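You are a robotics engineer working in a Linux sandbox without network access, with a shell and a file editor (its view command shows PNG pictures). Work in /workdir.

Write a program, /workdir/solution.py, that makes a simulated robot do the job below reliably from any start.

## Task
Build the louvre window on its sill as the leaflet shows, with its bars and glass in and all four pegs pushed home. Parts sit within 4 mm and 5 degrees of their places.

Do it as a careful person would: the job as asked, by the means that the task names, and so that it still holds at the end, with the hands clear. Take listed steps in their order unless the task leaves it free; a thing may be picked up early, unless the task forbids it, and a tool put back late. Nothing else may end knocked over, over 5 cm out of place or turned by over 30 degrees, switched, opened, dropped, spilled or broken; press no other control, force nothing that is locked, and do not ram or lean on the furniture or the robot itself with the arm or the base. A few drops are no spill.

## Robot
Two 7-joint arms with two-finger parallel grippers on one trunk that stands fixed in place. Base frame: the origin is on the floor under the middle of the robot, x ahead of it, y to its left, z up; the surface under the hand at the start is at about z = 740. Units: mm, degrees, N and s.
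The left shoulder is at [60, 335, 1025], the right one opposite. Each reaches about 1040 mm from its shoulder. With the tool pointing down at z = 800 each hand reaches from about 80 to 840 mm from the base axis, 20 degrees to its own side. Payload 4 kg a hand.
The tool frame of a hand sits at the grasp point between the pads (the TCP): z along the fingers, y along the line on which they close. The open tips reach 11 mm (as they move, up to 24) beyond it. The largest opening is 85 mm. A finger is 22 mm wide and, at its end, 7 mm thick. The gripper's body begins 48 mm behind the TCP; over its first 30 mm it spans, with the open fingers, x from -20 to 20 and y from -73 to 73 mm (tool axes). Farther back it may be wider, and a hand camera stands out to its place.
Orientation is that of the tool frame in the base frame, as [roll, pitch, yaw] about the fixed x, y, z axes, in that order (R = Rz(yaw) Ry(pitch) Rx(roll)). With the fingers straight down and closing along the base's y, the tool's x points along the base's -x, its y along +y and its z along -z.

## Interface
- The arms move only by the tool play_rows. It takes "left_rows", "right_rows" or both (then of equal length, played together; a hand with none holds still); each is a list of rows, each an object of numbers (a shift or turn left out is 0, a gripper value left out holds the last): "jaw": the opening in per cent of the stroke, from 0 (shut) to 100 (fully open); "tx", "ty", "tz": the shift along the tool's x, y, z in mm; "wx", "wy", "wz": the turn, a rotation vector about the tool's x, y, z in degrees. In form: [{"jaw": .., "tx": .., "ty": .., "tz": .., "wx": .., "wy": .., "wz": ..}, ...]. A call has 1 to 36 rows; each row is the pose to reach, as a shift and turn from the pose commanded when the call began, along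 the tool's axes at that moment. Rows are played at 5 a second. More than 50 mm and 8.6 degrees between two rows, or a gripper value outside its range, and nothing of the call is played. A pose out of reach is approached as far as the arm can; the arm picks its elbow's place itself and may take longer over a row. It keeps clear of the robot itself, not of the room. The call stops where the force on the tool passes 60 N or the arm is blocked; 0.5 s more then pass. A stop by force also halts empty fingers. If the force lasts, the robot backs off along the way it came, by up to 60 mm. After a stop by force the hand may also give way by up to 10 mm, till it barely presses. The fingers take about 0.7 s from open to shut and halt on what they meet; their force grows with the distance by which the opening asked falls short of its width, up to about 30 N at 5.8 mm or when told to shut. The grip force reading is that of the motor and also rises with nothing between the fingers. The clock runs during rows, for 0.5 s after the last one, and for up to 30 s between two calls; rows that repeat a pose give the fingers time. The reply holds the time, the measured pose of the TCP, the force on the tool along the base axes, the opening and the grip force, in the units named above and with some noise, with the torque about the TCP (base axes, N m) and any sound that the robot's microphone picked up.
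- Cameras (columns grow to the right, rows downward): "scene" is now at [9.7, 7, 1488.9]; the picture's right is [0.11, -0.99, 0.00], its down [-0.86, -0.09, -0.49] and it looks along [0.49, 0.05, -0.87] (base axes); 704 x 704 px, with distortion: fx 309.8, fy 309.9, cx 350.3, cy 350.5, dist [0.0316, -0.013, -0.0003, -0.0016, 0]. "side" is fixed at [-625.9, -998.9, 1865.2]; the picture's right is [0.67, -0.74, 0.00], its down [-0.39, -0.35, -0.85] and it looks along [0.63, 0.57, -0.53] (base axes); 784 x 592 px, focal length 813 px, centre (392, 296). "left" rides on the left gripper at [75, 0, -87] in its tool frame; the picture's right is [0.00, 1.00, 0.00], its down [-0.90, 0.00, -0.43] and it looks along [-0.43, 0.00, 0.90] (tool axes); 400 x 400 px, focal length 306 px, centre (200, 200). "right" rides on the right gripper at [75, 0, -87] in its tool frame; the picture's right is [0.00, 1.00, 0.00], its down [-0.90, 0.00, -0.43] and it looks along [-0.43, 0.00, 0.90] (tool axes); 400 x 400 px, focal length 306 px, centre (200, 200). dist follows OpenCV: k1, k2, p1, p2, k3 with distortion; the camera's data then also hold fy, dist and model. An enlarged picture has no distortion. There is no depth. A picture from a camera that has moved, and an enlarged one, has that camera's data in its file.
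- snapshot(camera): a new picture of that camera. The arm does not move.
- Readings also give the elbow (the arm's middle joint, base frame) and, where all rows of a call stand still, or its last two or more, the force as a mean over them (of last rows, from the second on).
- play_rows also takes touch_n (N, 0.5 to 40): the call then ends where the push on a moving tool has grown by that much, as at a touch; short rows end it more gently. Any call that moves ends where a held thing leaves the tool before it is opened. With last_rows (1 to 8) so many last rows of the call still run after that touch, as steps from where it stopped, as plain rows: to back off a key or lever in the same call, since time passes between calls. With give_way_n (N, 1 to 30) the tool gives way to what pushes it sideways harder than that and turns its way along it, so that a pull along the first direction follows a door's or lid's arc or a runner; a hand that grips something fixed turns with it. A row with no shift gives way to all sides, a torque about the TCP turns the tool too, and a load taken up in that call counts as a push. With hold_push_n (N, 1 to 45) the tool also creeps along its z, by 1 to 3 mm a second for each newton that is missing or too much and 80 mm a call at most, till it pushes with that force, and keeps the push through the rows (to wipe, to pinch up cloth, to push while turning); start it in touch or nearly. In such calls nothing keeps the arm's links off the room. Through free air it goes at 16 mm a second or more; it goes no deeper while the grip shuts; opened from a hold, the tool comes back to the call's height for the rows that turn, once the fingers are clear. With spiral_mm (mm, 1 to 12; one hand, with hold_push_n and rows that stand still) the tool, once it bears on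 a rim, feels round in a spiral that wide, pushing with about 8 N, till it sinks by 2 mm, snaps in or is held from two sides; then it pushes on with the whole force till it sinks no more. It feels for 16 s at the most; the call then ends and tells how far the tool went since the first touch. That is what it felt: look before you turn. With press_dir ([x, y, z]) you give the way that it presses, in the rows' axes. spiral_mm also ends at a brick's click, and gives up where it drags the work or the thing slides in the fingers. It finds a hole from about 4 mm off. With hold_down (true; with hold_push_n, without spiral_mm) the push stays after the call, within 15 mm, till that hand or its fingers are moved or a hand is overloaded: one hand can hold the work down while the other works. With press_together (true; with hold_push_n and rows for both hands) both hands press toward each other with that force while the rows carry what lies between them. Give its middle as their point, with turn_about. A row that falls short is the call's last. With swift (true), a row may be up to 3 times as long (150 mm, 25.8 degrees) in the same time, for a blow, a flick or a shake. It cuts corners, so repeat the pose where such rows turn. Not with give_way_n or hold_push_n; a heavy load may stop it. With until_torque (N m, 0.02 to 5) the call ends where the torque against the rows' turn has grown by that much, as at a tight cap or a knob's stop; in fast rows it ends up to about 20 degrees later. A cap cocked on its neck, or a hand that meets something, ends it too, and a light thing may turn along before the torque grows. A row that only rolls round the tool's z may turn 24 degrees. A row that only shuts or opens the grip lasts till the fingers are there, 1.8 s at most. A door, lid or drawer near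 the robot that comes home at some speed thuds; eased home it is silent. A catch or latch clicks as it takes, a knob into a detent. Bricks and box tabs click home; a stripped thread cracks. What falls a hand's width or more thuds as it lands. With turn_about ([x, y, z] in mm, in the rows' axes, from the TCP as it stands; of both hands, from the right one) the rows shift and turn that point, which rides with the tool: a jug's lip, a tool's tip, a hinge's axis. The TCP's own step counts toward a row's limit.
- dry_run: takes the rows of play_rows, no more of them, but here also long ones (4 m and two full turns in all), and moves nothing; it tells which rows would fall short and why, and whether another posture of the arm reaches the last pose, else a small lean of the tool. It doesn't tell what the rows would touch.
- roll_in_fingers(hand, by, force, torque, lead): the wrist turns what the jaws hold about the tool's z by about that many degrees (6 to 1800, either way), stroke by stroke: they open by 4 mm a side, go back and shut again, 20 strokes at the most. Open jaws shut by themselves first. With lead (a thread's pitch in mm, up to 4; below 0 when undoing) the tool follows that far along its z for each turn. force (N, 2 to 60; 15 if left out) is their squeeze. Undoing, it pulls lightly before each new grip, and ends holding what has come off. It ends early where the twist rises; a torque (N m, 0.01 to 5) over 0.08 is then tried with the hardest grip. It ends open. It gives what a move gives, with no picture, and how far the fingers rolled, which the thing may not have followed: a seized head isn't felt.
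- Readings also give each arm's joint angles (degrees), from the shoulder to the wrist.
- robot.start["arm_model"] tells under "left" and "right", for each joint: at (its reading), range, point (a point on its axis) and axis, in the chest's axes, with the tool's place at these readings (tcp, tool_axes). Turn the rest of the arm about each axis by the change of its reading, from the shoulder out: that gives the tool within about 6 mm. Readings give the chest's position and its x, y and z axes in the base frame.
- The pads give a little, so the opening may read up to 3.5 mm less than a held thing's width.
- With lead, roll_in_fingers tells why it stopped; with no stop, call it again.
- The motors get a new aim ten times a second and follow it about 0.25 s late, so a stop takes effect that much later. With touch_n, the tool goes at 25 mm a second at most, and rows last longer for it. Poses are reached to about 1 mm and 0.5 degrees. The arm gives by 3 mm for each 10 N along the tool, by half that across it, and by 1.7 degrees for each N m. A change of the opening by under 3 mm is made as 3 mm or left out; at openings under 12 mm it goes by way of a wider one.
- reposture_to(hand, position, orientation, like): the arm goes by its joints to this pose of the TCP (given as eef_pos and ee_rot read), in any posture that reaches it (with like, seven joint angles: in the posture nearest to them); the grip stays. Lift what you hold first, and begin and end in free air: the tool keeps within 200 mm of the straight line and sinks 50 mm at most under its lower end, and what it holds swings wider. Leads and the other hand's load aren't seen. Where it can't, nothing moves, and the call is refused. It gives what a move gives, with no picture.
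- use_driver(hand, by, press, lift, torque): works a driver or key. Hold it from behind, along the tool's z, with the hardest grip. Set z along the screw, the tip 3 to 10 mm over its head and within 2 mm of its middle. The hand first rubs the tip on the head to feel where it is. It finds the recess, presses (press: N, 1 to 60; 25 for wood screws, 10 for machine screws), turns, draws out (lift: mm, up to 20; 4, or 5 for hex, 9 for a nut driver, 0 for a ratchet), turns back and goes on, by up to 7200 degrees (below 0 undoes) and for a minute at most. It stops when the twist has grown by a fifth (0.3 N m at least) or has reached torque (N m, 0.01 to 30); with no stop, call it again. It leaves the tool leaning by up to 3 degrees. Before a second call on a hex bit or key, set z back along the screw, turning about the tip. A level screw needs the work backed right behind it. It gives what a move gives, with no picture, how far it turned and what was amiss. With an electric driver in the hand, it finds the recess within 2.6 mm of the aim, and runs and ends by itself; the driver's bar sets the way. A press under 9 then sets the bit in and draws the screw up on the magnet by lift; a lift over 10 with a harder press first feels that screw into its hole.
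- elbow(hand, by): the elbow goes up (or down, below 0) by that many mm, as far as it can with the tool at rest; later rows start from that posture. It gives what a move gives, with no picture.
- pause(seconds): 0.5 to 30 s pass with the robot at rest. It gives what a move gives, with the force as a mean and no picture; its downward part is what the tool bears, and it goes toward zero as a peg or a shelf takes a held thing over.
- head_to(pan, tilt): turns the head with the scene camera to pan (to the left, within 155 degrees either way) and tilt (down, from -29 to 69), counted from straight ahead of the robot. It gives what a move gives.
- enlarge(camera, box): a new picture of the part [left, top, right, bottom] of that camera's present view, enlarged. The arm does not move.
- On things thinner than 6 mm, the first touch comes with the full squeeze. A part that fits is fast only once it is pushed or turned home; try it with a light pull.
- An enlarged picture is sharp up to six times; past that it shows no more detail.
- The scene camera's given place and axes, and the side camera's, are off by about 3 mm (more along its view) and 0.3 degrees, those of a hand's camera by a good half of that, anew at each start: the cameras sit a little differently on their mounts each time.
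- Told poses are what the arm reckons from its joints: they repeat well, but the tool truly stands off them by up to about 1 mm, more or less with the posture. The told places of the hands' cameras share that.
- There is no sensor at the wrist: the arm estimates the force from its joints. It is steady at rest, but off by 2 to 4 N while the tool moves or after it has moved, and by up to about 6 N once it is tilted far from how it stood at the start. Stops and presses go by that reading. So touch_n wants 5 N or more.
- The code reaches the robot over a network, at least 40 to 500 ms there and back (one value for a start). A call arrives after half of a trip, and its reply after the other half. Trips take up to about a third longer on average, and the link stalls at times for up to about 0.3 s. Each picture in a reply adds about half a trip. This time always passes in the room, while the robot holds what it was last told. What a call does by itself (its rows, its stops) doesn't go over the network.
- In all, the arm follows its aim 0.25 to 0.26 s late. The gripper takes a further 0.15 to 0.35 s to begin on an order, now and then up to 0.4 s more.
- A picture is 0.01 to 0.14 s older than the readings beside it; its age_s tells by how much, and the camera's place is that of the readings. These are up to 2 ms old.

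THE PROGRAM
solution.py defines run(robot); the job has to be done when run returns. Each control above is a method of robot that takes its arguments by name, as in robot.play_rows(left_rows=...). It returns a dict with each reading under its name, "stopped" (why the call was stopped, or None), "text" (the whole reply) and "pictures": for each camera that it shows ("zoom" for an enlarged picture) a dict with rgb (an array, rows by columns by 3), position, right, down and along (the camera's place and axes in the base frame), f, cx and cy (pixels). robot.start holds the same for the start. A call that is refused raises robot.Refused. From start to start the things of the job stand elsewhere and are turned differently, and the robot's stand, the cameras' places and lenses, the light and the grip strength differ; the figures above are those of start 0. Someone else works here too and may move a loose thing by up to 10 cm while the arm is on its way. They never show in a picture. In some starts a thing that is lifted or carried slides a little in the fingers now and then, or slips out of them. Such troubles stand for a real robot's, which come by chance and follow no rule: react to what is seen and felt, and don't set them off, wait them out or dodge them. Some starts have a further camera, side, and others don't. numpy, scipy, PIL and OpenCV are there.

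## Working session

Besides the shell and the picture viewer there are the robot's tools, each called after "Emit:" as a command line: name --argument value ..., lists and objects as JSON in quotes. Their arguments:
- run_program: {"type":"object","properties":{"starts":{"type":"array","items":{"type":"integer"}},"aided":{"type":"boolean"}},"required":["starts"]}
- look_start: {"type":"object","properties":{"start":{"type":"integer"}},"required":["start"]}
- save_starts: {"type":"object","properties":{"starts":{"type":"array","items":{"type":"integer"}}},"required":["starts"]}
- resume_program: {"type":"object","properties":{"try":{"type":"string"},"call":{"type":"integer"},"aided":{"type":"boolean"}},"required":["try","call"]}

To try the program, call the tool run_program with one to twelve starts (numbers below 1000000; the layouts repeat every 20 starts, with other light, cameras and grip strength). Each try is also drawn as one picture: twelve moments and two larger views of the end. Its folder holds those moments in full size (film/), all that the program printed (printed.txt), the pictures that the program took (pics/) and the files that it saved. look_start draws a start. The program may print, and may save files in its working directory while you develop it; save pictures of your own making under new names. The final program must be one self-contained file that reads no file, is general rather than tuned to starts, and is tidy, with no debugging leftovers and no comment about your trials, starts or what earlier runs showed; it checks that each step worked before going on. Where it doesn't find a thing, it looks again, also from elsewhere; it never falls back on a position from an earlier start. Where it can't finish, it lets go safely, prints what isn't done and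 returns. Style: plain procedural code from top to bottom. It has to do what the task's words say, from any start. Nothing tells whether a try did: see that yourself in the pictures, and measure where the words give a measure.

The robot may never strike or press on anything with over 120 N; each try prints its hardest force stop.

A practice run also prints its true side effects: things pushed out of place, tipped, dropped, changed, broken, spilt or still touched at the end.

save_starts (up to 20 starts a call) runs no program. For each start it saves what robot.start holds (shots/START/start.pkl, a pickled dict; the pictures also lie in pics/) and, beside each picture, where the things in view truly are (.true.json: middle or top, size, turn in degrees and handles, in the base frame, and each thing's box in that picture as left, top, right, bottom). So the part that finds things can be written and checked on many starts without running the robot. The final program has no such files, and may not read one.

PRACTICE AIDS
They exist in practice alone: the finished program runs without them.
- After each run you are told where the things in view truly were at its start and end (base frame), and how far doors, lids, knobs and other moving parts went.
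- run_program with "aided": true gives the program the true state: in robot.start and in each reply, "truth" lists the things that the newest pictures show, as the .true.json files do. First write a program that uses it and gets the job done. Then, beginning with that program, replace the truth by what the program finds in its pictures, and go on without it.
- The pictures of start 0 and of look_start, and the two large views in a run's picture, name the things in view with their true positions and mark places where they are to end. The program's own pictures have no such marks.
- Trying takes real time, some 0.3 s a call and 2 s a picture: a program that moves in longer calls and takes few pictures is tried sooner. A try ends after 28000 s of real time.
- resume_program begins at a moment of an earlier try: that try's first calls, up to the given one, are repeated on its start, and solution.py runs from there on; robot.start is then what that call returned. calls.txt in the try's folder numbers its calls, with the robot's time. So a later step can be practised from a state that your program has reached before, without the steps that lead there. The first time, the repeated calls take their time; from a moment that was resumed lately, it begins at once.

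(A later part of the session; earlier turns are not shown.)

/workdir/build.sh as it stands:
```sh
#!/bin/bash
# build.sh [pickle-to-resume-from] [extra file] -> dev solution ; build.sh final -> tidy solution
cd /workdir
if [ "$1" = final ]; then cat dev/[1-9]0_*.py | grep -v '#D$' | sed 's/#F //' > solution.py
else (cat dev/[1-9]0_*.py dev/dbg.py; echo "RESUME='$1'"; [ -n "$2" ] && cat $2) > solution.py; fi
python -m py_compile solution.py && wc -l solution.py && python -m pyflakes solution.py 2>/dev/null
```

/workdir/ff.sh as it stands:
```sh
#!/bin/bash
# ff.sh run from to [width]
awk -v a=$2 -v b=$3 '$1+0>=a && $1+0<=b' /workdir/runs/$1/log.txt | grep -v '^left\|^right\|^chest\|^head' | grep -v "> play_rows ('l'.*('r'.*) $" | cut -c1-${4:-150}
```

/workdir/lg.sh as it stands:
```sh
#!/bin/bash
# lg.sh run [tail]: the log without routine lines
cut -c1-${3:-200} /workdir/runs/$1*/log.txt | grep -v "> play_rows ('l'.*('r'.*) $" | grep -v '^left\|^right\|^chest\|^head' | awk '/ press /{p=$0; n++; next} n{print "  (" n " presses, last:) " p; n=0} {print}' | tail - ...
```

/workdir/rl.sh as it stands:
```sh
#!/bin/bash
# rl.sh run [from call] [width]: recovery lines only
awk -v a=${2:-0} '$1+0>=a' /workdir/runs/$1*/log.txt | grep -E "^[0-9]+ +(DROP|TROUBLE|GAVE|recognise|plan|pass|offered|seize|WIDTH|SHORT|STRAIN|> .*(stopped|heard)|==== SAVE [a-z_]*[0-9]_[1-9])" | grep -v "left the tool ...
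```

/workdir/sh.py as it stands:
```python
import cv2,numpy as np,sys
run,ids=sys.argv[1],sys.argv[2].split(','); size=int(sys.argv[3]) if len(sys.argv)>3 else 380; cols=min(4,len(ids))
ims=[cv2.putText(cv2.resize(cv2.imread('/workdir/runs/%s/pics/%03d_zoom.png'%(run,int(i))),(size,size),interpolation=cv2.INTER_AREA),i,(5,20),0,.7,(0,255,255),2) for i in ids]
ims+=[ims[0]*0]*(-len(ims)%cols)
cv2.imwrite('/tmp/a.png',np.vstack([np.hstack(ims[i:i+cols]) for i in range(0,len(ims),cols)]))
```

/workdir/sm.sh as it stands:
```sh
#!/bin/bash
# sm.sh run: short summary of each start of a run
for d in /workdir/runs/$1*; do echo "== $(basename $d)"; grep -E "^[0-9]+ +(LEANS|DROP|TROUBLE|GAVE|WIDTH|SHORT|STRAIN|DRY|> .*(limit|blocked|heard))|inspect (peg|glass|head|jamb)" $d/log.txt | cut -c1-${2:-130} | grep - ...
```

```bash
cd /workdir && cat dev/40_*.py dev/70_*.py
```

```text
# ---------------------------------------------------------------- finding things

def spot(views, thing, span=(8, 8, 0, 0, 0, 3)):
    """Fits a thing that stands on the table to the views. Tells whether it is there; if not, it keeps its pose."""
    before = thing["pose"]
    there = measure(views, thing, span, ON_TABLE) > 0.55
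    note("spot", thing["name"], [v["id"] for v in views], pp(thing["pose"]), fmt(between(before, thing["pose"])), "%.2f" % support(views, thing))  #D
    if not there:
        draw(views, [thing])  #D
        relocate(thing, before)
    return there


def find(thing):
    """Searches the table round a thing with the head's camera and, failing that, with a free hand's."""
    span = (200, 170, 0, 0, 0, 45)
    park()
    region = [corners(thing) + (x, y, 0) for x in (-span[0], span[0]) for y in (-span[1], span[1])]
    if spot([look("scene", np.vstack(region))], thing, span):
        spot([look("scene", corners(thing), 30)], thing)
        return
    x, y = thing["pose"][:2, 3]
    hand = "left" if y > 0 else "right"
    for ahead in () if laden(hand) else (0, -100, 100):
        travel(hand, shift(x + ahead - 100, y, 1170) @ pointing(0, 15 * SIDE[hand]))
        if spot([look(hand)], thing, span):
            return
    raise Trouble("cannot find the " + thing["name"])


def survey():
    """Finds the sill, the rail and the holders of the other parts, each on its side of the table."""
    sill = new_part("sill", beam_model(124, 370, 40, FRAME_X, (18.8, 28.8), 5.25, -15), shift(550, 30, TABLE + 40))
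    rail = new_part("head rail", beam_model(58, 350, 32, 0, (19.6, 29.6), 6.4, -16), shift(450, 30, TABLE + 32))
    rack = new_part("bar rack", block_model(220, 80, 40), shift(520, -220, TABLE + 40))
    block = new_part("peg block", block_model(55, 128, 37), shift(520, -340, TABLE + 37))
    stand = new_part("jamb stand", block_model(220, 80, 40), shift(520, 300, TABLE + 40))
    crate = new_part("rack of glass", model([]), shift(550, 450, TABLE + 10))
    job.update(sill=sill, rail=rail, rack=rack, block=block, stand=stand)
    job["bars"] = [new_part("bar", bar_model(), shift(42 * k, 0, -32), rack) for k in range(-2, 3)]
    job["jambs"] = [new_part("jamb", jamb_model(side), shift(-60 * side), stand) for side in (-1, 1)]
    job["blades"] = [new_part("glass blade", blade_model(), shift(0, y) @ turn("z", 90), crate) for y in (-36, 0, 36)]
    job["pegs"] = [new_part("peg", peg_model(), shift(-27.5, y, -14), block) for y in (-48, -16, 16, 48)]
    things = [sill, rail, rack, block, stand]
    for thing in things:
        find(thing)
    calibrate(things)
    find(crate)
    find_furniture()


def find_furniture():
    """Notes what the hands have to keep clear of besides the parts: the table and the leaflet."""
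    leaflet = {"name": "leaflet", "model": leaflet_model(), "pose": shift(740, 50, TABLE)}
    job["furniture"] = [box((0, -900, 0), (1200, 900, TABLE))]
    if attempt(find, leaflet):
        spot([look("scene", corners(leaflet), 40)], leaflet, (22, 15, 0, 0, 0, 1))
        job["furniture"] += [(pose, half + 8) for pose, half in solids_of(leaflet)]


def calibrate(things):
    """Fits the cameras' mounts, so that all their views agree on the things on the table."""
    sill, rail = things[:2]
    for _ in range(3):
        close = []
        middle = (sill["pose"][:3, 3] + rail["pose"][:3, 3]) / 2
        for hand, side in (("right", -1), ("left", 1)):
            close.append(look(hand))
            for yaw, back, aside, lean in ((-15, 30, 80, 0), (15, 120, 0, 15), (75, 40, 30, 0)):
                move(hand, shift(middle[0] - back, middle[1] + side * aside, CLEAR) @ turn("z", side * yaw) @ pointing(lean))
                close.append(look(hand))
            park()
        far = [look("scene", np.vstack([corners(thing) for thing in group]), 30) for group in (things[:2], things[2:4], things[4:])]
        if fit_mounts(close, far, things):
            return
        for camera in ("scene",) + HANDS:
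            job[camera]["mount"] = np.eye(4)
        for thing in things:
            find(thing)
    raise Trouble("the cameras do not agree on where the things are")


def fit_to_fingers(views):
    """Shifts a hand's camera on its mount until it shows the open fingers where they are."""
    hand, found = views[0]["camera"], []
    fingers, told = {"model": fingers_model(), "pose": np.eye(4)}, job[hand]["on_tool"]
    for x, z in itertools.product((0, -2.5, 2.5), repeat=2):
        own = [{**view, "told": told, "pose": told @ job[hand]["mount"] @ shift(x, 0, z), "arms": []} for view in views]
        mount = fit(own, [(fingers, np.zeros(6))], 2.5, {hand: (3, 3, 3, 0, 0, 0)})[hand]
        found.append((support(own, fingers), mount))
        if found[-1][0] > 0.96:
            break
    job[hand]["mount"] = max(found, key=lambda result: result[0])[1]
    for view in views:
        view["pose"] = view["told"] @ job[hand]["mount"]


def fit_mounts(close, far, things):
    """Places the things by the hands' views, and the head's camera by the things. Tells whether the views then agree."""
    free = [(thing, ON_TABLE) for thing in things]
    for thing in things:
        search(close, thing, (25, 25, 0, 0, 0, 2))
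    for reach in (5.0, 3.0, 2.0):
        for views in (close[:4], close[4:]):
            fit_to_fingers(views)
        for hand, mount in fit(close, free, reach, {hand: (0, 0, 0, 0.3, 0.3, 0.3) for hand in HANDS}).items():
            job[hand]["mount"] = mount
    align(far[0], things[0], (25, 25, 0, 0, 0, 2))
    for view in far:
        view["pose"] = far[0]["pose"]
    for reach in (5.0, 2.0):
        mounts = fit(close + far, free, reach, {"scene": (3, 3, 6, 0.3, 0.3, 0.3)})
    shares = [agreement(views, thing) for views in (close[:4], close[4:], far) for thing in things[:2]]
    job["scene"]["mount"] = mounts["scene"]
    for camera in ("scene",) + HANDS: note("mount", camera, pp(job[camera]["mount"]))  #D
    for thing in things: note(thing["name"], pp(thing["pose"]), fmt([support([v], thing) for v in close + far], 2))  #D
    note("agreement", fmt(shares, 2))  #D
    return min(shares) > 0.6


def window_corners():
    """The corners of the room that the window and its pegs take up."""
    return apply(job["sill"]["pose"], [(x, y, z) for x, z in ((62, 0), (-122, -40), (FRAME_X, 245)) for y in (-185, 185)])


def view_window():
    """A picture of the window with the arms out of the way; the sill and a head rail on it are fitted to it."""
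    sill, rail = job["sill"], job["rail"]
    for _ in range(2):
        park()
        views = [look("scene", window_corners(), 20)]
        if spot(views, sill):
            if rail["home"]:
                measure(views, rail, (4, 4, 2, 1, 1, 1), (2, 2, 0.3, 0.3, 0.3, 0.5))
            return views
        find(sill)
    raise Trouble("cannot see the sill")


def seat_of(part):
    """Where a part belongs, on the sill or the head rail as that stands now."""
    return part["beam"]["pose"] @ part["seat"]


def inspect(views, part):
    """Looks for a part in its seat, where it then counts as held by the sill. Tells whether it is home."""
    before, found = part["pose"], []
    for out, play in IN_SEAT[part["name"]]:
        part["pose"] = seat_of(part) @ shift(-out)
        found.append((measure_about(views, part, seat_of(part), play, np.array(play) / 2 + 0.3), part["pose"]))
        if found[-1][0] > 0.95:
            break
    seen, part["pose"] = max(found, key=lambda result: result[0])
    off = between(seat_of(part), part["pose"])
    note("inspect", part["name"], views[0]["id"], fmt(off), fmt([f[0] for f in found], 2), part["name"] == "bar" or "%.2f" % coloured(views[0], part)); draw(views, [job["sill"], part])  #D
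    faint = part["name"] in ("peg", "glass blade")
    needed = {"peg": 0.8, "bar": 0.92 if norm((part["pose"] - before)[:3, 3]) > 15 else 0.6}.get(part["name"], 0.6)
    if seen > needed and (not faint or coloured(views[0], part) > 0.55):
        part.update(holder=job["sill"], astray=False, home=max(abs(off[0]), abs(off[1]) - 1, off[2]) < 2.5 and not part.get("loose"))
    else:
        part.update(holder=None, astray=True, home=False, pose=before)
    return part["home"]


def find_rail():
    """Finds the head rail where it lies flat, on the table or on the stand of the jambs."""
    rail = job["rail"]
    pose, rail["astray"] = level(rail["pose"]), True
    for top in sorted((TABLE + 32, TABLE + 72), key=lambda z: abs(z - pose[2, 3])):
        rail["pose"] = raised(pose, top - pose[2, 3])
        if attempt(find, rail):
            rail["astray"] = False
            return
    raise Trouble("the head rail does not lie flat where it was left")

# ---------------------------------------------------------------- parts that went astray

# The core of each kind of part: a box, as its pose (x along its length) and half its size, and its colour.
CORES = {"bar": (shift(z=BAR_LENGTH / 2) @ turn("y", -90), np.array([BAR_LENGTH / 2, 4.6, 4.6]), "iron"),
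         "jamb": (shift(z=JAMB_HEIGHT / 2) @ turn("y", -90), np.array([JAMB_HEIGHT / 2, 14, 29]), "wood"),
         "peg": (shift(17), np.array([33, 4.1, 4.1]), "beech"),
         "glass blade": (shift(z=38) @ turn("z", 90), np.array([123, 2.5, 38]), "pane"),
         "head rail": (shift(z=-16) @ turn("z", 90), np.array([175.0, 29, 16]), "wood")}
HALF_TURNS = [np.eye(4), turn("y", 180), turn("x", 180), turn("z", 180)]
CUBE = np.array(list(itertools.product(np.linspace(-1, 1, 25), (-1, 0, 1), (-1, 0, 1))))
MEETING = np.array([370.0, 0.0, 1150.0])    # where a part goes from hand to hand
HOVER = 60.0


def solids_but(part):
    return job["furniture"] + [solid for other in job["parts"] if other is not part for solid in solids_of(other)]


def inside(points, solids, margin=0.0):
    return np.any([(np.abs(apply(inverse(pose), points)) < half + margin).all(-1) for pose, half in solids], axis=0)


def unexplained(view, part):
    """The view without the hands and the edges of all other things, and paler where those have the part's colour."""
    def hull(points):
        return cv2.convexHull(project(view, points).astype(np.int32))

    tint = CORES[part["name"]][2]
    edges, colours = np.ones((2, view["size"], view["size"]), np.float32)
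    for other in job["parts"]:
        if other is not part and other["model"]["solids"]:
            points, along = np.split(outline(view, other), 2, axis=1)
            strokes = project(view, apply(other["pose"], np.stack([points - 2.5 * along, points + 2.5 * along], 1)))
            width = 2 + 2 * view["f"] / norm(between(view["pose"], other["pose"])[:3])
            cv2.polylines(edges, list(strokes.astype(np.int32)), False, 0, int(width))
            if other["model"]["tint"] == part["model"]["tint"]:
                cv2.fillConvexPoly(colours, hull(corners(other)), 0.6)
    for points in map(box_corners, view["arms"]):
        if apply(inverse(view["pose"]), points)[:, 2].min() > 0:
            cv2.fillConvexPoly(colours, hull(points), 0)
    return {**view, "slopes": [slope * edges[..., None] for slope in view["slopes"]], tint: likeness(view, tint) * colours}


def rate_cores(views, part, twists, grain):
    """How well the views show the part's core at each pose, which has to rest on something and be clear of the other things."""
    _, half, tint = CORES[part["name"]]
    edges = box_edges(box(-half, half), half[0] / 8)
    spots = np.outer(np.linspace(-0.9, 0.9, 9), half) * (1, 0.5, 0.5)
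    turns = Rotation.from_rotvec(twists[:, 3:], degrees=True)
    rating = 0
    for view in views:
        eyes = turns.inv().apply(view["pose"][:3, 3] - twists[:, :3])
        rim = (np.trunc(1.001 * edges[:, :3] / half) * eyes[:, None] > half).sum(2) == 1
        rating += rate_poses(view, np.eye(4), edges, {tint: spots}, twists, grain, rim + 1e-6)
    foot = twists[:, 2] - np.abs(turns.as_matrix()[:, 2]) @ half - TABLE
    return rating * (foot > -4) * np.where(foot < 50, 1, 0.85) * ~inside(twists[:, :3], solids_but(part), 1)


def hunt(views, part, point, reach):
    """Gives the pose of the part's core that suits the views best, in any attitude and up to reach mm beside the point."""
    _, half, tint = CORES[part["name"]]
    random = job["random"]
    points = np.c_[point[:2] + random.uniform(-reach, reach, (400000, 2)), TABLE + 290 * random.random(400000) ** 2]
    points = points[~inside(points, solids_but(part), 1)]
    merit = sum(sample(likeness(view, tint), np.resize(project(view, points), (400, 1000, 2))).ravel()[:len(points)] for view in views)
    points = points[np.argsort(random.random(len(points)) * len(views) / 2 - merit)[:6000]]
    angles = random.uniform(-180, 180, (180000, 3))
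    angles[::2, :2] = np.round(angles[::2, :2] / 90) * 90
    twists = np.c_[np.repeat(points, 30, axis=0), Rotation.from_euler("xyz", angles, degrees=True).as_rotvec(degrees=True)]
    for grain, kept in ((12, 2000), (9, 1000), (6, 500), (4, 300), (3, 200), (2, 100), (1.5, 100), (1.5, 1)):
        grain = min(grain, half[0] / 7)
        rating = np.concatenate([rate_cores(views, part, twists[i:i + 4000], grain) for i in range(0, len(twists), 4000)])
        best = np.repeat(twists[np.argsort(-rating)[:kept]], 25, axis=0)
        jitter = random.normal(0, grain / 2, best.shape) * random.exponential(1, (len(best), 1)) * (np.arange(len(best)) % 25 > 0)[:, None]
        turns = Rotation.from_rotvec(best[:, 3:], degrees=True)
        twists = np.c_[best[:, :3] + turns.apply(jitter[:, :3] * (2, 1, 1)),
                       (turns * Rotation.from_rotvec(jitter[:, 3:] / (half[1:].max(), half[0], half[0]))).as_rotvec(degrees=True)]
    note("hunt", [v["id"] for v in views], pp(from_twist(best[0])), "%.2f" % (rating.max() / len(views)))  #D
    return from_twist(best[0])


def recognise(views, part, poses):
    """Fits a part whose core has about one of the poses, whichever way round it lies. Tells whether it is seen there."""
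    core, half, _ = CORES[part["name"]]
    found, swing = [], 16 if part["name"] == "peg" else 2
    for pose in poses:
        for flip in HALF_TURNS[:2 if half[1] == half[2] else 4]:
            part["pose"] = pose @ flip @ inverse(core)
            measure_about(views, part, pose, (16, 3, 3, 6, swing, swing), (8, 4, 4, 8, 2 * swing, 2 * swing))
            free = ~inside(apply(part["pose"] @ core, 0.7 * half * CUBE), solids_but(part))
            shown = np.mean(sorted(support([view], part) for view in views)[1:])
            found.append((min(1.25 * free.mean(), 1) * shown, part["pose"]))
    seen, part["pose"] = max(found, key=lambda result: result[0])
    note("recognise", pp(part["pose"] @ core), fmt([f[0] for f in found], 2), fmt([support([v], part) for v in views], 2)); draw(views, [part])  #D
    return seen > (0.66 if part["model"]["tint"] == "wood" else 0.78)


def look_round(point, radius):
    """Views of a place on the table, from the head and from three sides with the nearer hand."""
    park()
    views = [look("scene", point, radius)]
    hand = free_hands(point[1])[0]
    for ahead, aside, spin in ((0, 110, 0), (110, 0, 90), (-100, 0, 90)):
        x, y = np.clip(point[:2] + (ahead, aside * SIDE[hand]), (300, -600), (680, 600))
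        spin += max(np.degrees(np.arctan2(abs(y) - SHOULDER["left"][1], x)), 0) * 1.3
        travel(hand, aloft(hand, shift(x, y) @ pointing(0, spin * SIDE[hand]), CLEAR + 20), opening=85)
        views.append(look(hand, point, radius))
    return views


def locate(part):
    """Finds a part that lies about, searching ever farther from where it was lost. Gives the views that show it."""
    core, half, _ = CORES[part["name"]]
    last = part["pose"]
    for aside, reach in [(0, 80)] * (part["name"] == "peg") + [(0, 220), (0, 400), (250, 300), (-250, 300)]:
        point = np.r_[(last @ core)[:2, 3] + (0, aside), TABLE + 40]
        views = [unexplained(view, part) for view in look_round(point, reach)]
        point = hunt(views, part, point, reach)[:3, 3]
        for _ in range(2):
            views = look_round(point, half[0] + 40)
            poses = [hunt(shown, part, point, half[0] / 2 + 10) for shown in ([unexplained(view, part) for view in views], views)]
            if recognise(views, part, poses):
                return views
            point = (part["pose"] @ core)[:3, 3]
    part["pose"] = last
    raise Lost("cannot find the " + part["name"])


def usual_grips(part):
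    """The grips by which a part can be fitted. Each comes with the turn of the part into itself that makes it the usual one."""
    core, (_, usual, width) = CORES[part["name"]][0], GRIPS[part["name"]]
    rolls = range(0, 360, 15) if part["model"]["rounds"] else [0]
    flips = HALF_TURNS[:{"bar": 2, "head rail": 2, "glass blade": 4}.get(part["name"], 1)]
    turns = [core @ turn("x", roll) @ flip @ inverse(core) for roll in rolls for flip in flips]
    return [{"tool": same @ raised(usual, higher), "width": width, "cost": higher, "turn": same} for same in turns for higher in (0, 6)]


def grips_on(part, hand):
    """The ways in which a hand may take a part, with their costs: as it is held for fitting, or anywhere round its core."""
    core, half, _ = CORES[part["name"]]
    fitter = hand == GRIPS[part["name"]][0]
    grips = usual_grips(part) if fitter else []
    rolls = range(0, 360, 12 if part["model"]["rounds"] else 90)
    places = np.linspace(-1, 1, 15) * (112 if part["name"] == "bar" else min(63, 0.7 * half[0]))
    for roll, along, depth, lean, spin in itertools.product(rolls, places, (28, 20, 14, 9, 7.5, 4), (0, -20, 20), (0, 180)):
        across, deep = half[1:] if roll % 180 == 0 else half[:0:-1]
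        if min(1.4 * deep, 12) < depth < 2 * deep + 10:
            tool = core @ turn("x", roll) @ shift(along, 0, deep - depth) @ pointing(lean, spin) @ shift(z=-finger_reach(2 * across))
            grips.append({"tool": tool, "width": 2 * across, "cost": 90 + 60 * fitter + abs(lean) / 2 + 200 / depth, "turn": None})
    return grips


def awkwardness(hand, tools, liked):
    """How hard each pose of the tool is for the arm: its reach, the bend and turn of its wrist, the way that it points."""
    way = tools[:, :3, 2]
    arm = tools[:, :3, 3] - WRIST * way - SHOULDER[hand]
    reach = norm(arm)
    bend = np.degrees(np.arccos((arm * way).sum(1) / reach)) - np.interp(reach, (250, 500, 660, 730), (96, 57, 30, 8))
    slant = np.degrees(np.arccos(np.clip(way @ liked / norm(liked), -1, 1)))
    excess = [reach - 680, 280 - reach, 3 * (bend - 105), np.abs(wrist_turn(hand, tools)[0] - 20) - 155, 3 * (slant - 50)]
    return slant / 2 + 4 * np.maximum(excess, 0).sum(0)


def clash(solids, way, others):
    """Whether boxes that arrive along the way meet the other boxes: so they do if no plane parts some pair."""
    mine, theirs = (np.array([pose[:3].T * np.r_[half - 0.7, 1][:, None] for pose, half in boxes]) for boxes in (solids, others))
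    mine, theirs = np.repeat(mine, len(others), axis=0), np.tile(theirs, (len(solids), 1, 1))
    spans = np.concatenate([mine[:, :3], theirs[:, :3], np.tile(200 * way, (len(mine), 1, 1))], axis=1)
    first, second = np.triu_indices(7, 1)
    planes = np.cross(spans[:, first], spans[:, second])
    apart = np.abs(planes @ (mine[:, 3] - 200 * way - theirs[:, 3])[..., None])[..., 0]
    return not (apart > np.abs(planes @ spans.swapaxes(1, 2)).sum(2) + 1e-6).any(1).all()


def rank_grips(part, hand, poses, cost_of):
    """The hand's grips on the part, each with the one of the part's poses that suits it best, as (cost, hand, grip, pose)."""
    middles = (poses @ CORES[part["name"]][0])[:, :2, 3]
    ranked = []
    for grip in grips_on(part, hand):
        tools = poses @ grip["tool"]
        lever = norm(tools[:, :2, 3] - middles)
        costs = grip["cost"] + cost_of(tools @ shift(z=-HOVER)) + lever / 4 + np.maximum(lever - 60, 0)
        ranked.append((costs.min(), hand, grip, poses[costs.argmin()]))
    return [choice for choice in ranked if choice[0] < 350]


def open_hand(part, grip, aside=0.0, back=0.0):
    """The boxes round the open hand at a grip, its finger tips as far ahead as when it has shut."""
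    opening = min(grip["width"] + 14, 85)
    ahead = finger_reach(grip["width"]) - finger_reach(opening)
    return hand_solids(part["pose"] @ grip["tool"] @ shift(0, aside, ahead - back), opening)


def leaves_room(part, hand, grip):
    """Whether the hand that fits the part, if it is not this one, can take it over from this grip."""
    fitter, giver = GRIPS[part["name"]][0], [(pose, half + 5) for pose, half in open_hand(part, grip)]
    return hand == fitter or any(not clash(open_hand(part, usual), (part["pose"] @ usual["tool"])[:3, 2], giver)
                                 for usual in usual_grips(part))


def first_workable(part, choices, is_clear, moves):
    """The cheapest choice that is clear of other things and that the arms can follow, of those unlike any tried before."""
    tried = part.setdefault("tried", [])
    for cost, hand, grip, pose in sorted(choices, key=lambda choice: choice[0])[:12000]:
        tool = pose @ grip["tool"]
        if any(norm(tool[:3, 3] - old[:3, 3]) < 20 and np.trace(tool[:3, :3].T @ old[:3, :3]) > 2.8 for old in tried):
            continue
        if is_clear(grip, pose) and leaves_room(part, hand, grip):
            tried.append(tool)
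            note("plan", hand, "%.0f" % cost, grip["turn"] is not None, grip.get("aside", ""), grip["width"], pp(tool), len(tried))  #D
            if all(can_follow(*move) for move in moves(hand, grip, pose)):
                return hand, grip, pose
    tried.clear()
    raise Trouble("no hand can get at the " + part["name"])


def plan_fetch(part, former):
    """The hand and grip for a part that lies about, rather one like the tool's former pose.

    For a low part, a finger may first shove a neighbour aside.
    """
    others = solids_but(part)
    firm = job["furniture"] + [solid for other in job["parts"] if other["holder"] or other is part for solid in solids_of(other)]

    def is_clear(grip, pose):
        way, aside = (pose @ grip["tool"])[:3, 2], grip["aside"]
        return not (clash(open_hand(part, grip), way, firm) or clash(open_hand(part, grip, aside), way, others)
                    or clash(open_hand(part, grip, aside, HOVER), -UP, others + solids_of(part)))

    def moves(hand, grip, pose):
        tool = pose @ grip["tool"]
        return [(hand, [*route(hand, tool @ shift(z=-HOVER)), tool @ shift(z=-HOVER), tool, backed(tool, 85)])]

    choices = []
    for hand in free_hands(0):
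        for cost, _, grip, pose in rank_grips(part, hand, part["pose"][None], lambda tools: awkwardness(hand, tools, -UP)):
            cost += 15 - 5 * np.sum((former * (pose @ grip["tool"]))[:3, :3])
            low = np.ptp(corners(part)[:, 2]) < 22 and abs((pose @ grip["tool"])[2, 1]) < 0.15
            choices += [(cost + 60 * bool(aside) + abs(aside), hand, {**grip, "aside": aside}, pose)
                        for aside in ((0, -8, 8, -16, 16, -24, 24) if low else (0,))]
    return first_workable(part, choices, is_clear, moves)[:2]


def from_meeting(hand, tool):
    """The poses that lead an empty hand from a part in the other one to where it parks."""
    hover = tool @ shift(z=-HOVER)
    return [hover, *turning(hand, shift(y=180 * SIDE[hand]) @ hover, parking(hand))]


def uprighting(hand, part, tool):
    """The poses that turn a part in its usual grip upright."""
    usual = GRIPS[part["name"]][1]
    return turning(hand, tool, shift(*tool[:3, 3] - usual[:3, 3]) @ usual)


def plan_passing(giver, taker):
    """The taker's grip on the part that the giver holds, and the part's pose for that."""
    part = held(giver)
    others = [(pose, half + 4) for pose, half in hand_solids(tool_pose(giver), job[giver]["width"] + 14)] + solids_of(part)

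    def is_clear(grip, pose):
        inward = (part["pose"] @ inverse(pose))[:3, 1] * SIDE[giver]
        return not (clash(open_hand(part, grip), (part["pose"] @ grip["tool"])[:3, 2], others)
                    or clash(open_hand(part, grip, 0, HOVER), inward, others))

    def moves(_, grip, pose):
        giving, taking = tool_for(giver, pose), pose @ grip["tool"]
        after = [] if grip["turn"] is None else uprighting(taker, part, taking)
        return [(giver, turning(giver, tool_pose(giver), giving) + from_meeting(giver, giving)),
                (taker, [*from_meeting(taker, taking)[::-1], taking, *after])]

    poses = np.tile(shift(*MEETING), (6000, 1, 1))
    poses[:, :3, :3] = Rotation.random(len(poses), job["random"]).as_matrix()
    poses = poses @ inverse(CORES[part["name"]][0])
    costs = awkwardness(giver, tool_for(giver, poses), np.array([0.3, -0.8 * SIDE[giver], -0.5]))
    poses, costs = poses[costs < 30], costs[costs < 30]
    choices = rank_grips(part, taker, poses, lambda tools: costs + awkwardness(taker, tools, np.array([0.3, -0.7 * SIDE[taker], -0.7])))
    return first_workable(part, choices, is_clear, moves)[1:]


def seize(hand, part, grip):
    """Goes in along the fingers and takes the part."""
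    start, goal, aside = tool_pose(hand), part["pose"] @ grip["tool"], grip.get("aside", 0)
    settle(hand, goal @ shift(0, aside, 10 - HOVER))
    if aside and feel(hand, goal @ shift(0, aside, -16), 8, stride=4.0):
        move(hand, goal @ shift(0, -3 * np.sign(aside), -16), goal @ shift(z=-16), stride=3.0)
    feel(hand, goal, 8, stride=4.0)
    note("seize", fmt(between(goal, tool_pose(hand))))  #D
    if not (norm(between(goal, tool_pose(hand))) < 4 and close_on(hand, part, grip["width"])):
        set_jaws(hand, grip["width"] + 14)
        move(hand, start, stride=15.0)
        raise Trouble("cannot get hold of the " + part["name"])
    part["tried"].clear()
    if grip["turn"] is not None:
        part.update(pose=part["pose"] @ grip["turn"], astray=False)


def fetch_stray(part):
    """Takes up a part that lies about, with whichever hand and grip can get at it."""
    for holder in (job["rack"], job["block"], job["stand"]):
        attempt(find, holder)
    former = part["pose"] @ GRIPS[part["name"]][1]
    views = locate(part)
    park()
    hand, grip = plan_fetch(part, former)
    travel(hand, part["pose"] @ grip["tool"] @ shift(0, grip["aside"], -HOVER), grip["width"] + 14)
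    views.append(look(hand))
    fit(views, [(part, (2, 2, 2, 2, 2, 2))])
    note("near", fmt([support([v], part) for v in views], 2)); draw(views[-1:], [part])  #D
    seize(hand, part, grip)
    if part["name"] == "peg":
        sunk = inside(apply(part["pose"], np.outer(np.arange(PEG_SHAFT), (1, 0, 0))), solids_but(part)).sum()
        move(hand, tool_for(hand, part["pose"] @ shift(-sunk - 4 if sunk else 0)), stride=6.0)
    move(hand, backed(tool_pose(hand), 85), stride=10.0)
    job[hand]["trail"] = [tool_pose(hand)]


def pass_over(part):
    """Passes the held part to the other hand, unless it turns out to have swung in the fingers."""
    giver, taker = HANDS if part["holder"] is job["left"] else HANDS[::-1]
    if contents(job[taker]):
        retrace(taker)
        put_down(taker)
        park()
    aside = shift(*MEETING + (50, 250 * SIDE[giver], 0) - (part["pose"] @ CORES[part["name"]][0])[:3, 3])
    lifted = raised(tool_pose(giver), max(CLEAR - 50 - corners(part)[:, 2].min(), 0))
    lifted = min([raised(leaned(lifted, by), by) for by in (0, 8, 16, 24)], key=lambda tool: max(strain(giver, tool), 25))
    move(giver, lifted, aside @ tool_pose(giver), stride=25.0)
    grip, pose = plan_passing(giver, taker)
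    move(giver, *turning(giver, tool_pose(giver), tool_for(giver, pose)), stride=25.0)
    way = from_meeting(taker, part["pose"] @ grip["tool"])
    move(taker, *way[::-1], stride=25.0, opening=grip["width"] + 14)
    views, before = [look(taker), look("scene", corners(part), 60)], part["pose"]
    for span in ((10, 4, 10, 6, 10, 4), (25, 4, 20, 6, 90, 4)):
        part["pose"] = before
        seen = measure_about(views, part, tool_pose(giver), span, np.array(span) / 2)
        note("offered", fmt(between(before, part["pose"])), fmt([support([v], part) for v in views], 2), job["last"][giver + "_joint angles"]); draw(views, [part])  #D
        if seen > 0.7:
            break
    else:
        part["pose"] = before
    if seen > 0.7 and norm(between(before @ grip["tool"], part["pose"] @ grip["tool"])) < 20:
        seize(taker, part, grip)
        set_jaws(giver, job[giver]["width"] + 14)
        move(giver, *from_meeting(giver, tool_pose(giver)), stride=25.0)
    else:
        move(taker, *way, stride=25.0)
    park()


def recover(part):
    """Brings a part that is astray into the usual grip of its hand, and holds it upright."""
    if part["holder"] is None:
        fetch_stray(part)
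    for _ in range(3):
        if part["astray"]:
            pass_over(part)
    hand = GRIPS[part["name"]][0]
    if laden(hand) and not part["astray"] and (part["name"] in ("bar", "jamb") or tool_pose(hand)[2, 3] > CLEAR):
        move(hand, *uprighting(hand, part, tool_pose(hand)))
        job[hand]["trail"] = [tool_pose(hand)]
```

```bash
cd /workdir && ./build.sh "" && cat lg.sh rl.sh sm.sh ff.sh sh.py
```

```text
2060 solution.py
```

Emit:
run_program --starts '[190,187,210]' --aided true

```text
start 190: the program ran to its end; ended at 1592 s after 836 calls; force stops 0; side effects: none; picture: runs/098_start190/film.png
truly, at the start (base frame, mm): window sill middle [595.0, 42.0, 760.0], turned -108.0 degrees; left jamb middle [402.0, 302.0, 885.0], turned -92.0 degrees; right jamb middle [522.0, 311.0, 885.0], turned -92.0 degrees; burglar bar middle [443.0, -225.0, 875.0], turned -90.0 degrees; burglar bar middle [486.0, -220.0, 875.0], turned -90.0 degrees; burglar bar middle [527.0, -225.0, 875.0], turned -90.0 degrees; burglar bar middle [570.0, -220.0, 875.0], turned -90.0 degrees; burglar bar middle [611.0, -225.0, 875.0], turned -90.0 degrees; glass blade middle [569.0, 457.0, 788.0], turned 1.0 degrees; glass blade middle [570.0, 421.0, 788.0], turned 1.0 degrees; glass blade middle [570.0, 385.0, 788.0], turned 1.0 degrees; head rail middle [403.0, 60.0, 756.0], turned -84.0 degrees; frame peg middle [452.0, -308.0, 763.0], turned -118.0 degrees; frame peg middle [438.0, -337.0, 763.0], turned -118.0 degrees; frame peg middle [423.0, -365.0, 763.0], turned -118.0 degrees; frame peg middle [408.0, -393.0, 763.0], turned -118.0 degrees
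truly, at the end (base frame, mm): window sill middle [597.0, 44.0, 760.0], turned -107.0 degrees; left jamb middle [604.0, 181.0, 885.0], turned -107.0 degrees; right jamb middle [526.0, -73.0, 885.0], turned -107.0 degrees; burglar bar middle [611.0, 131.0, 877.0], turned -107.0 degrees; burglar bar middle [597.0, 89.0, 877.0], turned -108.0 degrees; burglar bar middle [584.0, 47.0, 877.0], turned -107.0 degrees; burglar bar middle [572.0, 5.0, 877.0], turned -107.0 degrees; burglar bar middle [559.0, -37.0, 877.0], turned -106.0 degrees; glass blade middle [554.0, 58.0, 951.0], turned -107.0 degrees; glass blade middle [553.0, 57.0, 885.0], turned -107.0 degrees; glass blade middle [553.0, 58.0, 819.0], turned -107.0 degrees; head rail middle [566.0, 54.0, 1006.0], turned -107.0 degrees; frame peg middle [595.0, 190.0, 765.0], turned -91.0 degrees; frame peg middle [513.0, -75.0, 765.0], turned -107.0 degrees; frame peg middle [594.0, 191.0, 1006.0], turned 76.0 degrees; frame peg middle [514.0, -75.0, 1005.0], turned 81.0 degrees
The window is built.

start 187: the program ran to its end; ended at 1235 s after 709 calls; force stops 0; side effects: none; picture: runs/098_start187/film.png
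truly, at the start (base frame, mm): window sill middle [584.0, 48.0, 760.0], turned -91.0 degrees; left jamb middle [468.0, 301.0, 885.0], turned -84.0 degrees; right jamb middle [586.0, 327.0, 885.0], turned -84.0 degrees; burglar bar middle [375.0, -210.0, 875.0], turned -86.0 degrees; burglar bar middle [418.0, -201.0, 875.0], turned -86.0 degrees; burglar bar middle [459.0, -203.0, 875.0], turned -86.0 degrees; burglar bar middle [501.0, -195.0, 875.0], turned -86.0 degrees; burglar bar middle [543.0, -197.0, 875.0], turned -86.0 degrees; glass blade middle [624.0, 503.0, 788.0], turned 21.0 degrees; glass blade middle [637.0, 470.0, 788.0], turned 21.0 degrees; glass blade middle [649.0, 436.0, 788.0], turned 21.0 degrees; head rail middle [366.0, 47.0, 756.0], turned -92.0 degrees; frame peg middle [421.0, -314.0, 763.0], turned -61.0 degrees; frame peg middle [437.0, -342.0, 763.0], turned -61.0 degrees; frame peg middle [452.0, -370.0, 763.0], turned -61.0 degrees; frame peg middle [468.0, -398.0, 763.0], turned -61.0 degrees
truly, at the end (base frame, mm): window sill middle [588.0, 50.0, 760.0], turned -90.0 degrees; left jamb middle [554.0, 182.0, 885.0], turned -89.0 degrees; right jamb middle [555.0, -83.0, 885.0], turned -90.0 degrees; burglar bar middle [575.0, 137.0, 877.0], turned -102.0 degrees; burglar bar middle [575.0, 93.0, 877.0], turned -88.0 degrees; burglar bar middle [575.0, 49.0, 877.0], turned -90.0 degrees; burglar bar middle [575.0, 6.0, 877.0], turned -91.0 degrees; burglar bar middle [575.0, -38.0, 877.0], turned -92.0 degrees; glass blade middle [542.0, 50.0, 951.0], turned -90.0 degrees; glass blade middle [542.0, 50.0, 885.0], turned -90.0 degrees; glass blade middle [542.0, 50.0, 819.0], turned -90.0 degrees; head rail middle [555.0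, 50.0, 1006.0], turned -90.0 degrees; frame peg middle [544.0, -88.0, 1004.0], turned -91.0 degrees; frame peg middle [542.0, 190.0, 1005.0], turned -91.0 degrees; frame peg middle [543.0, -89.0, 765.0], turned -90.0 degrees; frame peg middle [543.0, 189.0, 765.0], turned -91.0 degrees
Trouble: the bar slipped out of the fingers.
The window is built.

start 210: the program ran to its end; ended at 2320 s after 1034 calls; force stops 0; side effects: none; picture: runs/098_start210/film.png
truly, at the start (base frame, mm): window sill middle [595.0, 43.0, 760.0], turned -108.0 degrees; left jamb middle [401.0, 302.0, 885.0], turned -92.0 degrees; right jamb middle [522.0, 311.0, 885.0], turned -92.0 degrees; burglar bar middle [443.0, -225.0, 875.0], turned -90.0 degrees; burglar bar middle [486.0, -220.0, 875.0], turned -90.0 degrees; burglar bar middle [527.0, -225.0, 875.0], turned -90.0 degrees; burglar bar middle [570.0, -220.0, 875.0], turned -90.0 degrees; burglar bar middle [611.0, -225.0, 875.0], turned -90.0 degrees; glass blade middle [569.0, 458.0, 788.0], turned 1.0 degrees; glass blade middle [570.0, 422.0, 788.0], turned 1.0 degrees; glass blade middle [570.0, 386.0, 788.0], turned 1.0 degrees; head rail middle [403.0, 60.0, 756.0], turned -84.0 degrees; frame peg middle [453.0, -308.0, 763.0], turned -118.0 degrees; frame peg middle [438.0, -336.0, 763.0], turned -118.0 degrees; frame peg middle [423.0, -365.0, 763.0], turned -118.0 degrees; frame peg middle [408.0, -393.0, 763.0], turned -118.0 degrees
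truly, at the end (base frame, mm): window sill middle [597.0, 43.0, 760.0], turned -107.0 degrees; left jamb middle [604.0, 179.0, 885.0], turned -107.0 degrees; right jamb middle [527.0, -74.0, 885.0], turned -107.0 degrees; burglar bar middle [611.0, 130.0, 877.0], turned -106.0 degrees; burglar bar middle [598.0, 88.0, 877.0], turned -112.0 degrees; burglar bar middle [585.0, 46.0, 877.0], turned -107.0 degrees; burglar bar middle [572.0, 4.0, 877.0], turned -106.0 degrees; burglar bar middle [559.0, -38.0, 877.0], turned -106.0 degrees; glass blade middle [554.0, 56.0, 951.0], turned -107.0 degrees; glass blade middle [554.0, 55.0, 885.0], turned -107.0 degrees; glass blade middle [554.0, 55.0, 819.0], turned -107.0 degrees; head rail middle [567.0, 53.0, 1006.0], turned -107.0 degrees; frame peg middle [595.0, 189.0, 765.0], turned -14.0 degrees; frame peg middle [514.0, -76.0, 765.0], turned -107.0 degrees; frame peg middle [618.0, 76.0, 786.0], turned -89.0 degrees; frame peg middle [408.0, -393.0, 763.0], turned -118.0 degrees
Trouble: the glass blade slipped out of the fingers.
Trouble: the glass blade slipped out of the fingers.
Trouble: the right arm did not get where it was sent.
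Trouble: the left arm did not get where it was sent.
Trouble: the left arm did not get where it was sent.
Trouble: the left arm did not get where it was sent.
Trouble: the left arm did not get where it was sent.
Trouble: the left arm did not get where it was sent.
Trouble: the left arm did not get where it was sent.
Trouble: the left arm did not get where it was sent.
Trouble: the left arm did not get where it was sent.
Trouble: the left arm did not get where it was sent.
Trouble: the left arm did not get where it was sent.
Trouble: the left arm did not get where it was sent.
Trouble: the left arm did not get where it was sent.
Trouble: the peg slipped out of the fingers.
Trouble: cannot get hold of the peg.
Stopping, as the peg does not go home.
Not in place: peg, peg.
```

```bash
cd /workdir && ls runs/098_start210/*.pkl | tr '\n' ' '; echo; awk '/SAVE peg3_0/{f=1} f' runs/098_start210/log.txt | cut -c1-330 | head -90
```

```text
runs/098_start210/job_bar1_0.pkl runs/098_start210/job_bar2_0.pkl runs/098_start210/job_bar3_0.pkl runs/098_start210/job_bar4_0.pkl runs/098_start210/job_bar5_0.pkl runs/098_start210/job_glass_blade1_0.pkl runs/098_start210/job_glass_blade2_0.pkl runs/098_start210/job_glass_blade2_1.pkl runs/098_start210/job_glass_blade2_2.pkl runs/098_start210/job_glass_blade3_0.pkl runs/098_start210/job_glass_blade3_1.pkl runs/098_start210/job_glass_blade3_2.pkl runs/098_start210/job_head_rail1_0.pkl runs/098_start210/job_jamb1_0.pkl runs/098_start210/job_jamb2_0.pkl runs/098_start210/job_peg1_0.pkl runs/098_start210/job_peg1_1.pkl runs/098_start210/job_peg1_2.pkl runs/098_start210/job_peg1_3.pkl runs/098_start210/job_peg2_0.pkl runs/098_start210/job_peg2_1.pkl runs/098_start210/job_peg3_0.pkl runs/098_start210/job_peg3_1.pkl runs/098_start210/job_peg3_10.pkl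 runs/098_start210/job_peg3_11.pkl runs/098_start210/job_peg3_12.pkl runs/098_start210/job_peg3_13.pkl runs/098_start210/job_peg3_2.pkl runs/098_start210/job_peg3_3.pkl runs/098_start210/job_peg3_4.pkl runs/098_start210/job_peg3_5.pkl runs/098_start210/job_peg3_6.pkl runs/098_start210/job_peg3_7.pkl runs/098_start210/job_peg3_8.pkl runs/098_start210/job_peg3_9.pkl runs/098_start210/job_trouble1018.pkl runs/098_start210/job_trouble1030.pkl runs/098_start210/job_trouble528.pkl runs/098_start210/job_trouble586.pkl runs/098_start210/job_trouble774.pkl runs/098_start210/job_trouble790.pkl runs/098_start210/job_trouble804.pkl runs/098_start210/job_trouble817.pkl runs/098_start210/job_trouble830.pkl runs/098_start210/job_trouble843.pkl runs/098_start210/job_trouble857.pkl runs/098_start210/job_trouble870.pkl runs/098_start210/job_trouble883.pkl runs/098_start210/job_trouble896.pkl runs/098_start210/job_trouble909.pkl runs/098_start210/job_trouble922.pkl runs/098_start210/job_trouble935.pkl runs/098_start210/job_trouble941.pkl runs/098_start210/views.pkl 
743 ==== SAVE peg3_0 call 743
745 spot peg block [745] [440.1 -354.8 777.0][-0.00 0.00 -27.47] [-0.1 -0.2 -0.0 0.0 0.0 -0.0] 0.93
747 grip peg [0.4 1.0 1.9] [-18.9, 42.0, -43.2, 133.4, 81.3, 44.4, 62.7]
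748 aside [0.0 0.0 0.0] roll -10
751 check 751 0.87 345 0.84
754 check 754 0.82 10 0.50
754 STRAIN left [18.9]
757 backed [12.0 1.7 -1.7] [-1.8 0.3 2.0] [18.2, 49.7, -31.5, 45.2, 48.8, 99.9, 69.2] [364.9, 236.1, 1299.9]
760 sight [759, 760] [-0.3 -0.7 -2.3 0.1 2.5 0.1] held [0.91] agreed [0.91] [0.89 0.65] anchors [0.96 1.00] ['[-0.0 0.3 -0.1]', '[0.4 -0.3 0.3]']
763 lined [0.73 -0.07 -0.83] [0.22 0.06 0.17] [46.0, 37.2, 0.9, 115.1, 14.4, -49.2, 86.9]
763 in [-12.28 -0.91 -0.30 0.22 0.06 0.17] [0.2 0.9 4.3]
764 in [3.70 -0.42 -0.55 0.22 0.06 0.17] [-0.3 1.5 2.3]
764 press [0.0 0.0 0.0 0.0 0.0 0.0] [0.0 0.0 0.0 0.0 0.0 0.0] [0.0 0.0 0.0 0.0 0.0 0.0] [-179.9, 27.2, -107.0] [103.9, 4.2, 147.3]
765 press [0.0 0.0 0.0 2.3 -1.0 -0.1] [0.0 0.0 0.0 -0.2 0.4 0.1] [0.2 0.1 -0.2 0.0 -1.1 1.0] [-179.9, 27.2, -107.0] [103.9, 4.2, 147.3]
766 press [0.0 0.0 0.0 6.4 -2.4 -0.1] [0.0 0.0 -0.0 -0.3 0.5 0.3] [0.2 0.1 -0.3 -0.3 -1.4 0.0] [-179.9, 27.2, -107.0] [103.9, 4.2, 147.3]
767 press [0.0 0.0 0.0 10.3 -3.2 0.1] [0.0 0.0 -0.1 -0.2 0.1 0.1] [0.1 -0.1 -0.2 -0.3 -0.1 0.4] [-179.9, 27.2, -107.0] [103.8, 4.2, 147.3]
768 eased 10.8 of 0.0 lag -0.2 push 0.3 [0.0 0.0 0.0 10.1 -3.2 0.0] [0.1 0.0 -0.1 -0.3 -0.2 0.3] [42.6, 38.1, 0.7, 112.5, 18.9, -48.0, 84.4]
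769 check 769 0.93 118 0.94
770 STRAIN right [13.1]
771 SHORT right [0.4 -3.1 1.5 -19.5 -0.2 5.7] [45.5, 34.9, -11.3, 74.8, 19.7, 38.1, 93.8] 1
772 SHORT right [0.3 -3.2 1.5 -19.6 -0.2 5.7] [45.5, 34.8, -11.3, 74.9, 19.7, 38.0, 93.8] 1
773 SHORT right [0.4 -3.1 1.5 -19.6 -0.2 5.7] [45.5, 34.9, -11.3, 74.9, 19.7, 38.0, 93.8] 1
774 SHORT right [0.4 -3.1 1.5 -19.6 -0.2 5.7] [45.5, 34.9, -11.3, 74.9, 19.7, 38.0, 93.8] 1
774 TROUBLE the right arm did not get where it was sent
774 time_s: 1663.0
left_eef_pos: [643.4, 164.8, 1024.6]
left_ee_rot: [-179.9, 27.2, -107.0]
left_force: [-2.5, -0.3, 1.4]
left_wrist_torque: [0.12, -0.34, -0.06]
left_width: 0.0
left_grip_force: 33.2
left_joint angles: [18.2, 49.7, -31.5, 45.3, 48.8, 99.9, 69.2]
left_elbow: [365.1, 236.1, 1299.9]
right_eef_pos: [516.1, 209.4, 1013.5]
right_ee_rot: [148.2, 14.2, 154.6]
right_force: [2.1, 0.8, 1.1]
right_wrist_torque: [-0.12, 0.37, -0.01]
right_width: 14.4
right_grip_force: 41.4
right_joint angles: [45.5, 34.9, -11.3, 74.9, 19.7, 38.0, 93.8]
right_elbow: [231.9, -163.0, 1370.9]
right hand out of reach, approached as far as the arm can: row 1 (row 1: the arm would meet the other arm; short by 1.0 mm and 7.0 degrees)
right joints allow a turn about the tool's z of: [190.0, -20.0]
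chest position: [-0.1, -0.1, 1024.8]
chest axes: [[1.0, 0.0, 0.0], [0.0, 1.0, 0.0], [0.0, 0.0, 1.0]]
head pan, tilt: [3.5, 53.4]
stops so far: 1
774 ==== SAVE trouble774 call 774
779 reposture right [-13.2, 12.6, -2.0, 67.2, 0.4, 100.4, 161.4] [147.9, -355.9, 1435.0]
782     -> [-49.6, 20.5, -60.1, 66.5, 17.9, 102.4, 145.0] [146.0, -444.0, 1420.9] [450.1 -410.0 1180.9][179.90 -0.20 150.00]
783 spot sill [783] [597.0 43.3 780.0][-0.00 0.00 -16.93] [0.0 -0.0 -0.0 0.0 0.0 0.0] 0.84
783 ==== SAVE peg3_1 call 783
785 check 785 0.86 337 0.84
787 SHORT left [-26.9 28.6 -3.1 0.3 3.9 5.2] [12.6, 36.7, -33.1, 56.3, 46.7, 93.1, 71.7] 1
788 SHORT left [-14.3 15.3 -1.5 0.0 2.0 2.6] [4.6, 55.0, -83.6, 51.7, 87.9, 116.3, 59.4] 1
789 SHORT left [-14.3 15.3 -1.7 0.0 2.0 2.6] [4.6, 54.9, -83.6, 51.8, 87.8, 116.2, 59.4] 1
790 SHORT left [-14.3 15.3 -1.7 0.1 2.0 2.6] [4.6, 55.0, -83.6, 51.8, 87.8, 116.2, 59.4] 1
790 TROUBLE the left arm did not get where it was sent
790 time_s: 1698.6
left_eef_pos: [637.6, 179.2, 1095.9]
left_ee_rot: [-170.6, 27.9, -105.1]
left_force: [-2.0, 0.8, 0.1]
left_wrist_torque: [0.02, -0.11, 0.08]
left_width: 0.0
left_grip_force: 32.9
left_joint angles: [4.6, 55.0, -83.6, 51.8, 87.8, 116.2, 59.4]
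left_elbow: [401.0, 313.9, 1272.2]
left hand out of reach, approached as far as the arm can: row 1 (row 1: the arm would meet the other arm; short by 21.0 mm and 3.0 degrees)
right_eef_pos: [495.3, 217.3, 1014.8]
right_ee_rot: [160.4, 15.2, 157.5]
right_force: [1.3, 0.1, 0.7]
right_wrist_torque: [0.17, 0.29, -0.08]
right_width: 14.7
right_grip_force: 42.4
right_joint angles: [35.6, 48.2, -50.3, 58.1, 53.4, 70.1, 79.9]
right_elbow: [317.0, -156.1, 1309.0]
left joints allow a turn about the tool's z of: [110.0, -30.0]
chest position: [-0.1, -0.1, 1024.8]
chest axes: [[1.0, 0.0, 0.0], [0.0, 1.0, 0.0], [0.0, 0.0, 1.0]]
head pan, tilt: [3.5, 53.4]
stops so far: 1
790 ==== SAVE trouble790 call 790
794 reposture left [-53.9, 39.7, -101.7, 66.7, 43.7, 115.0, 120.8] [205.1, 551.1, 1353.1]
795     -> [-49.4, 20.5, -60.3, 66.7, 18.3, 102.4, 144.9] [145.9, 442.9, 1421.1] [449.8 409.8 1179.7][179.70 -0.10 -150.20]
797 spot sill [797] [597.0 43.3 780.0][-0.00 0.00 -16.93] [0.0 -0.0 -0.0 0.0 0.0 0.0] 0.83
797 ==== SAVE peg3_2 call 797
799 check 799 0.83 345 0.83
801 SHORT left [-25.5 26.2 -4.3 0.3 3.5 4.5] [10.2, 38.6, -40.6, 55.5, 52.0, 95.8, 68.9] 1
802 SHORT left [-25.4 26.2 -4.1 0.4 3.5 4.6] [10.2, 38.7, -40.6, 55.5, 52.0, 95.8, 69.0] 1
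803 SHORT left [-25.4 26.2 -4.1 0.4 3.5 4.6] [10.2, 38.7, -40.6, 55.5, 52.0, 95.8, 69.0] 1
```

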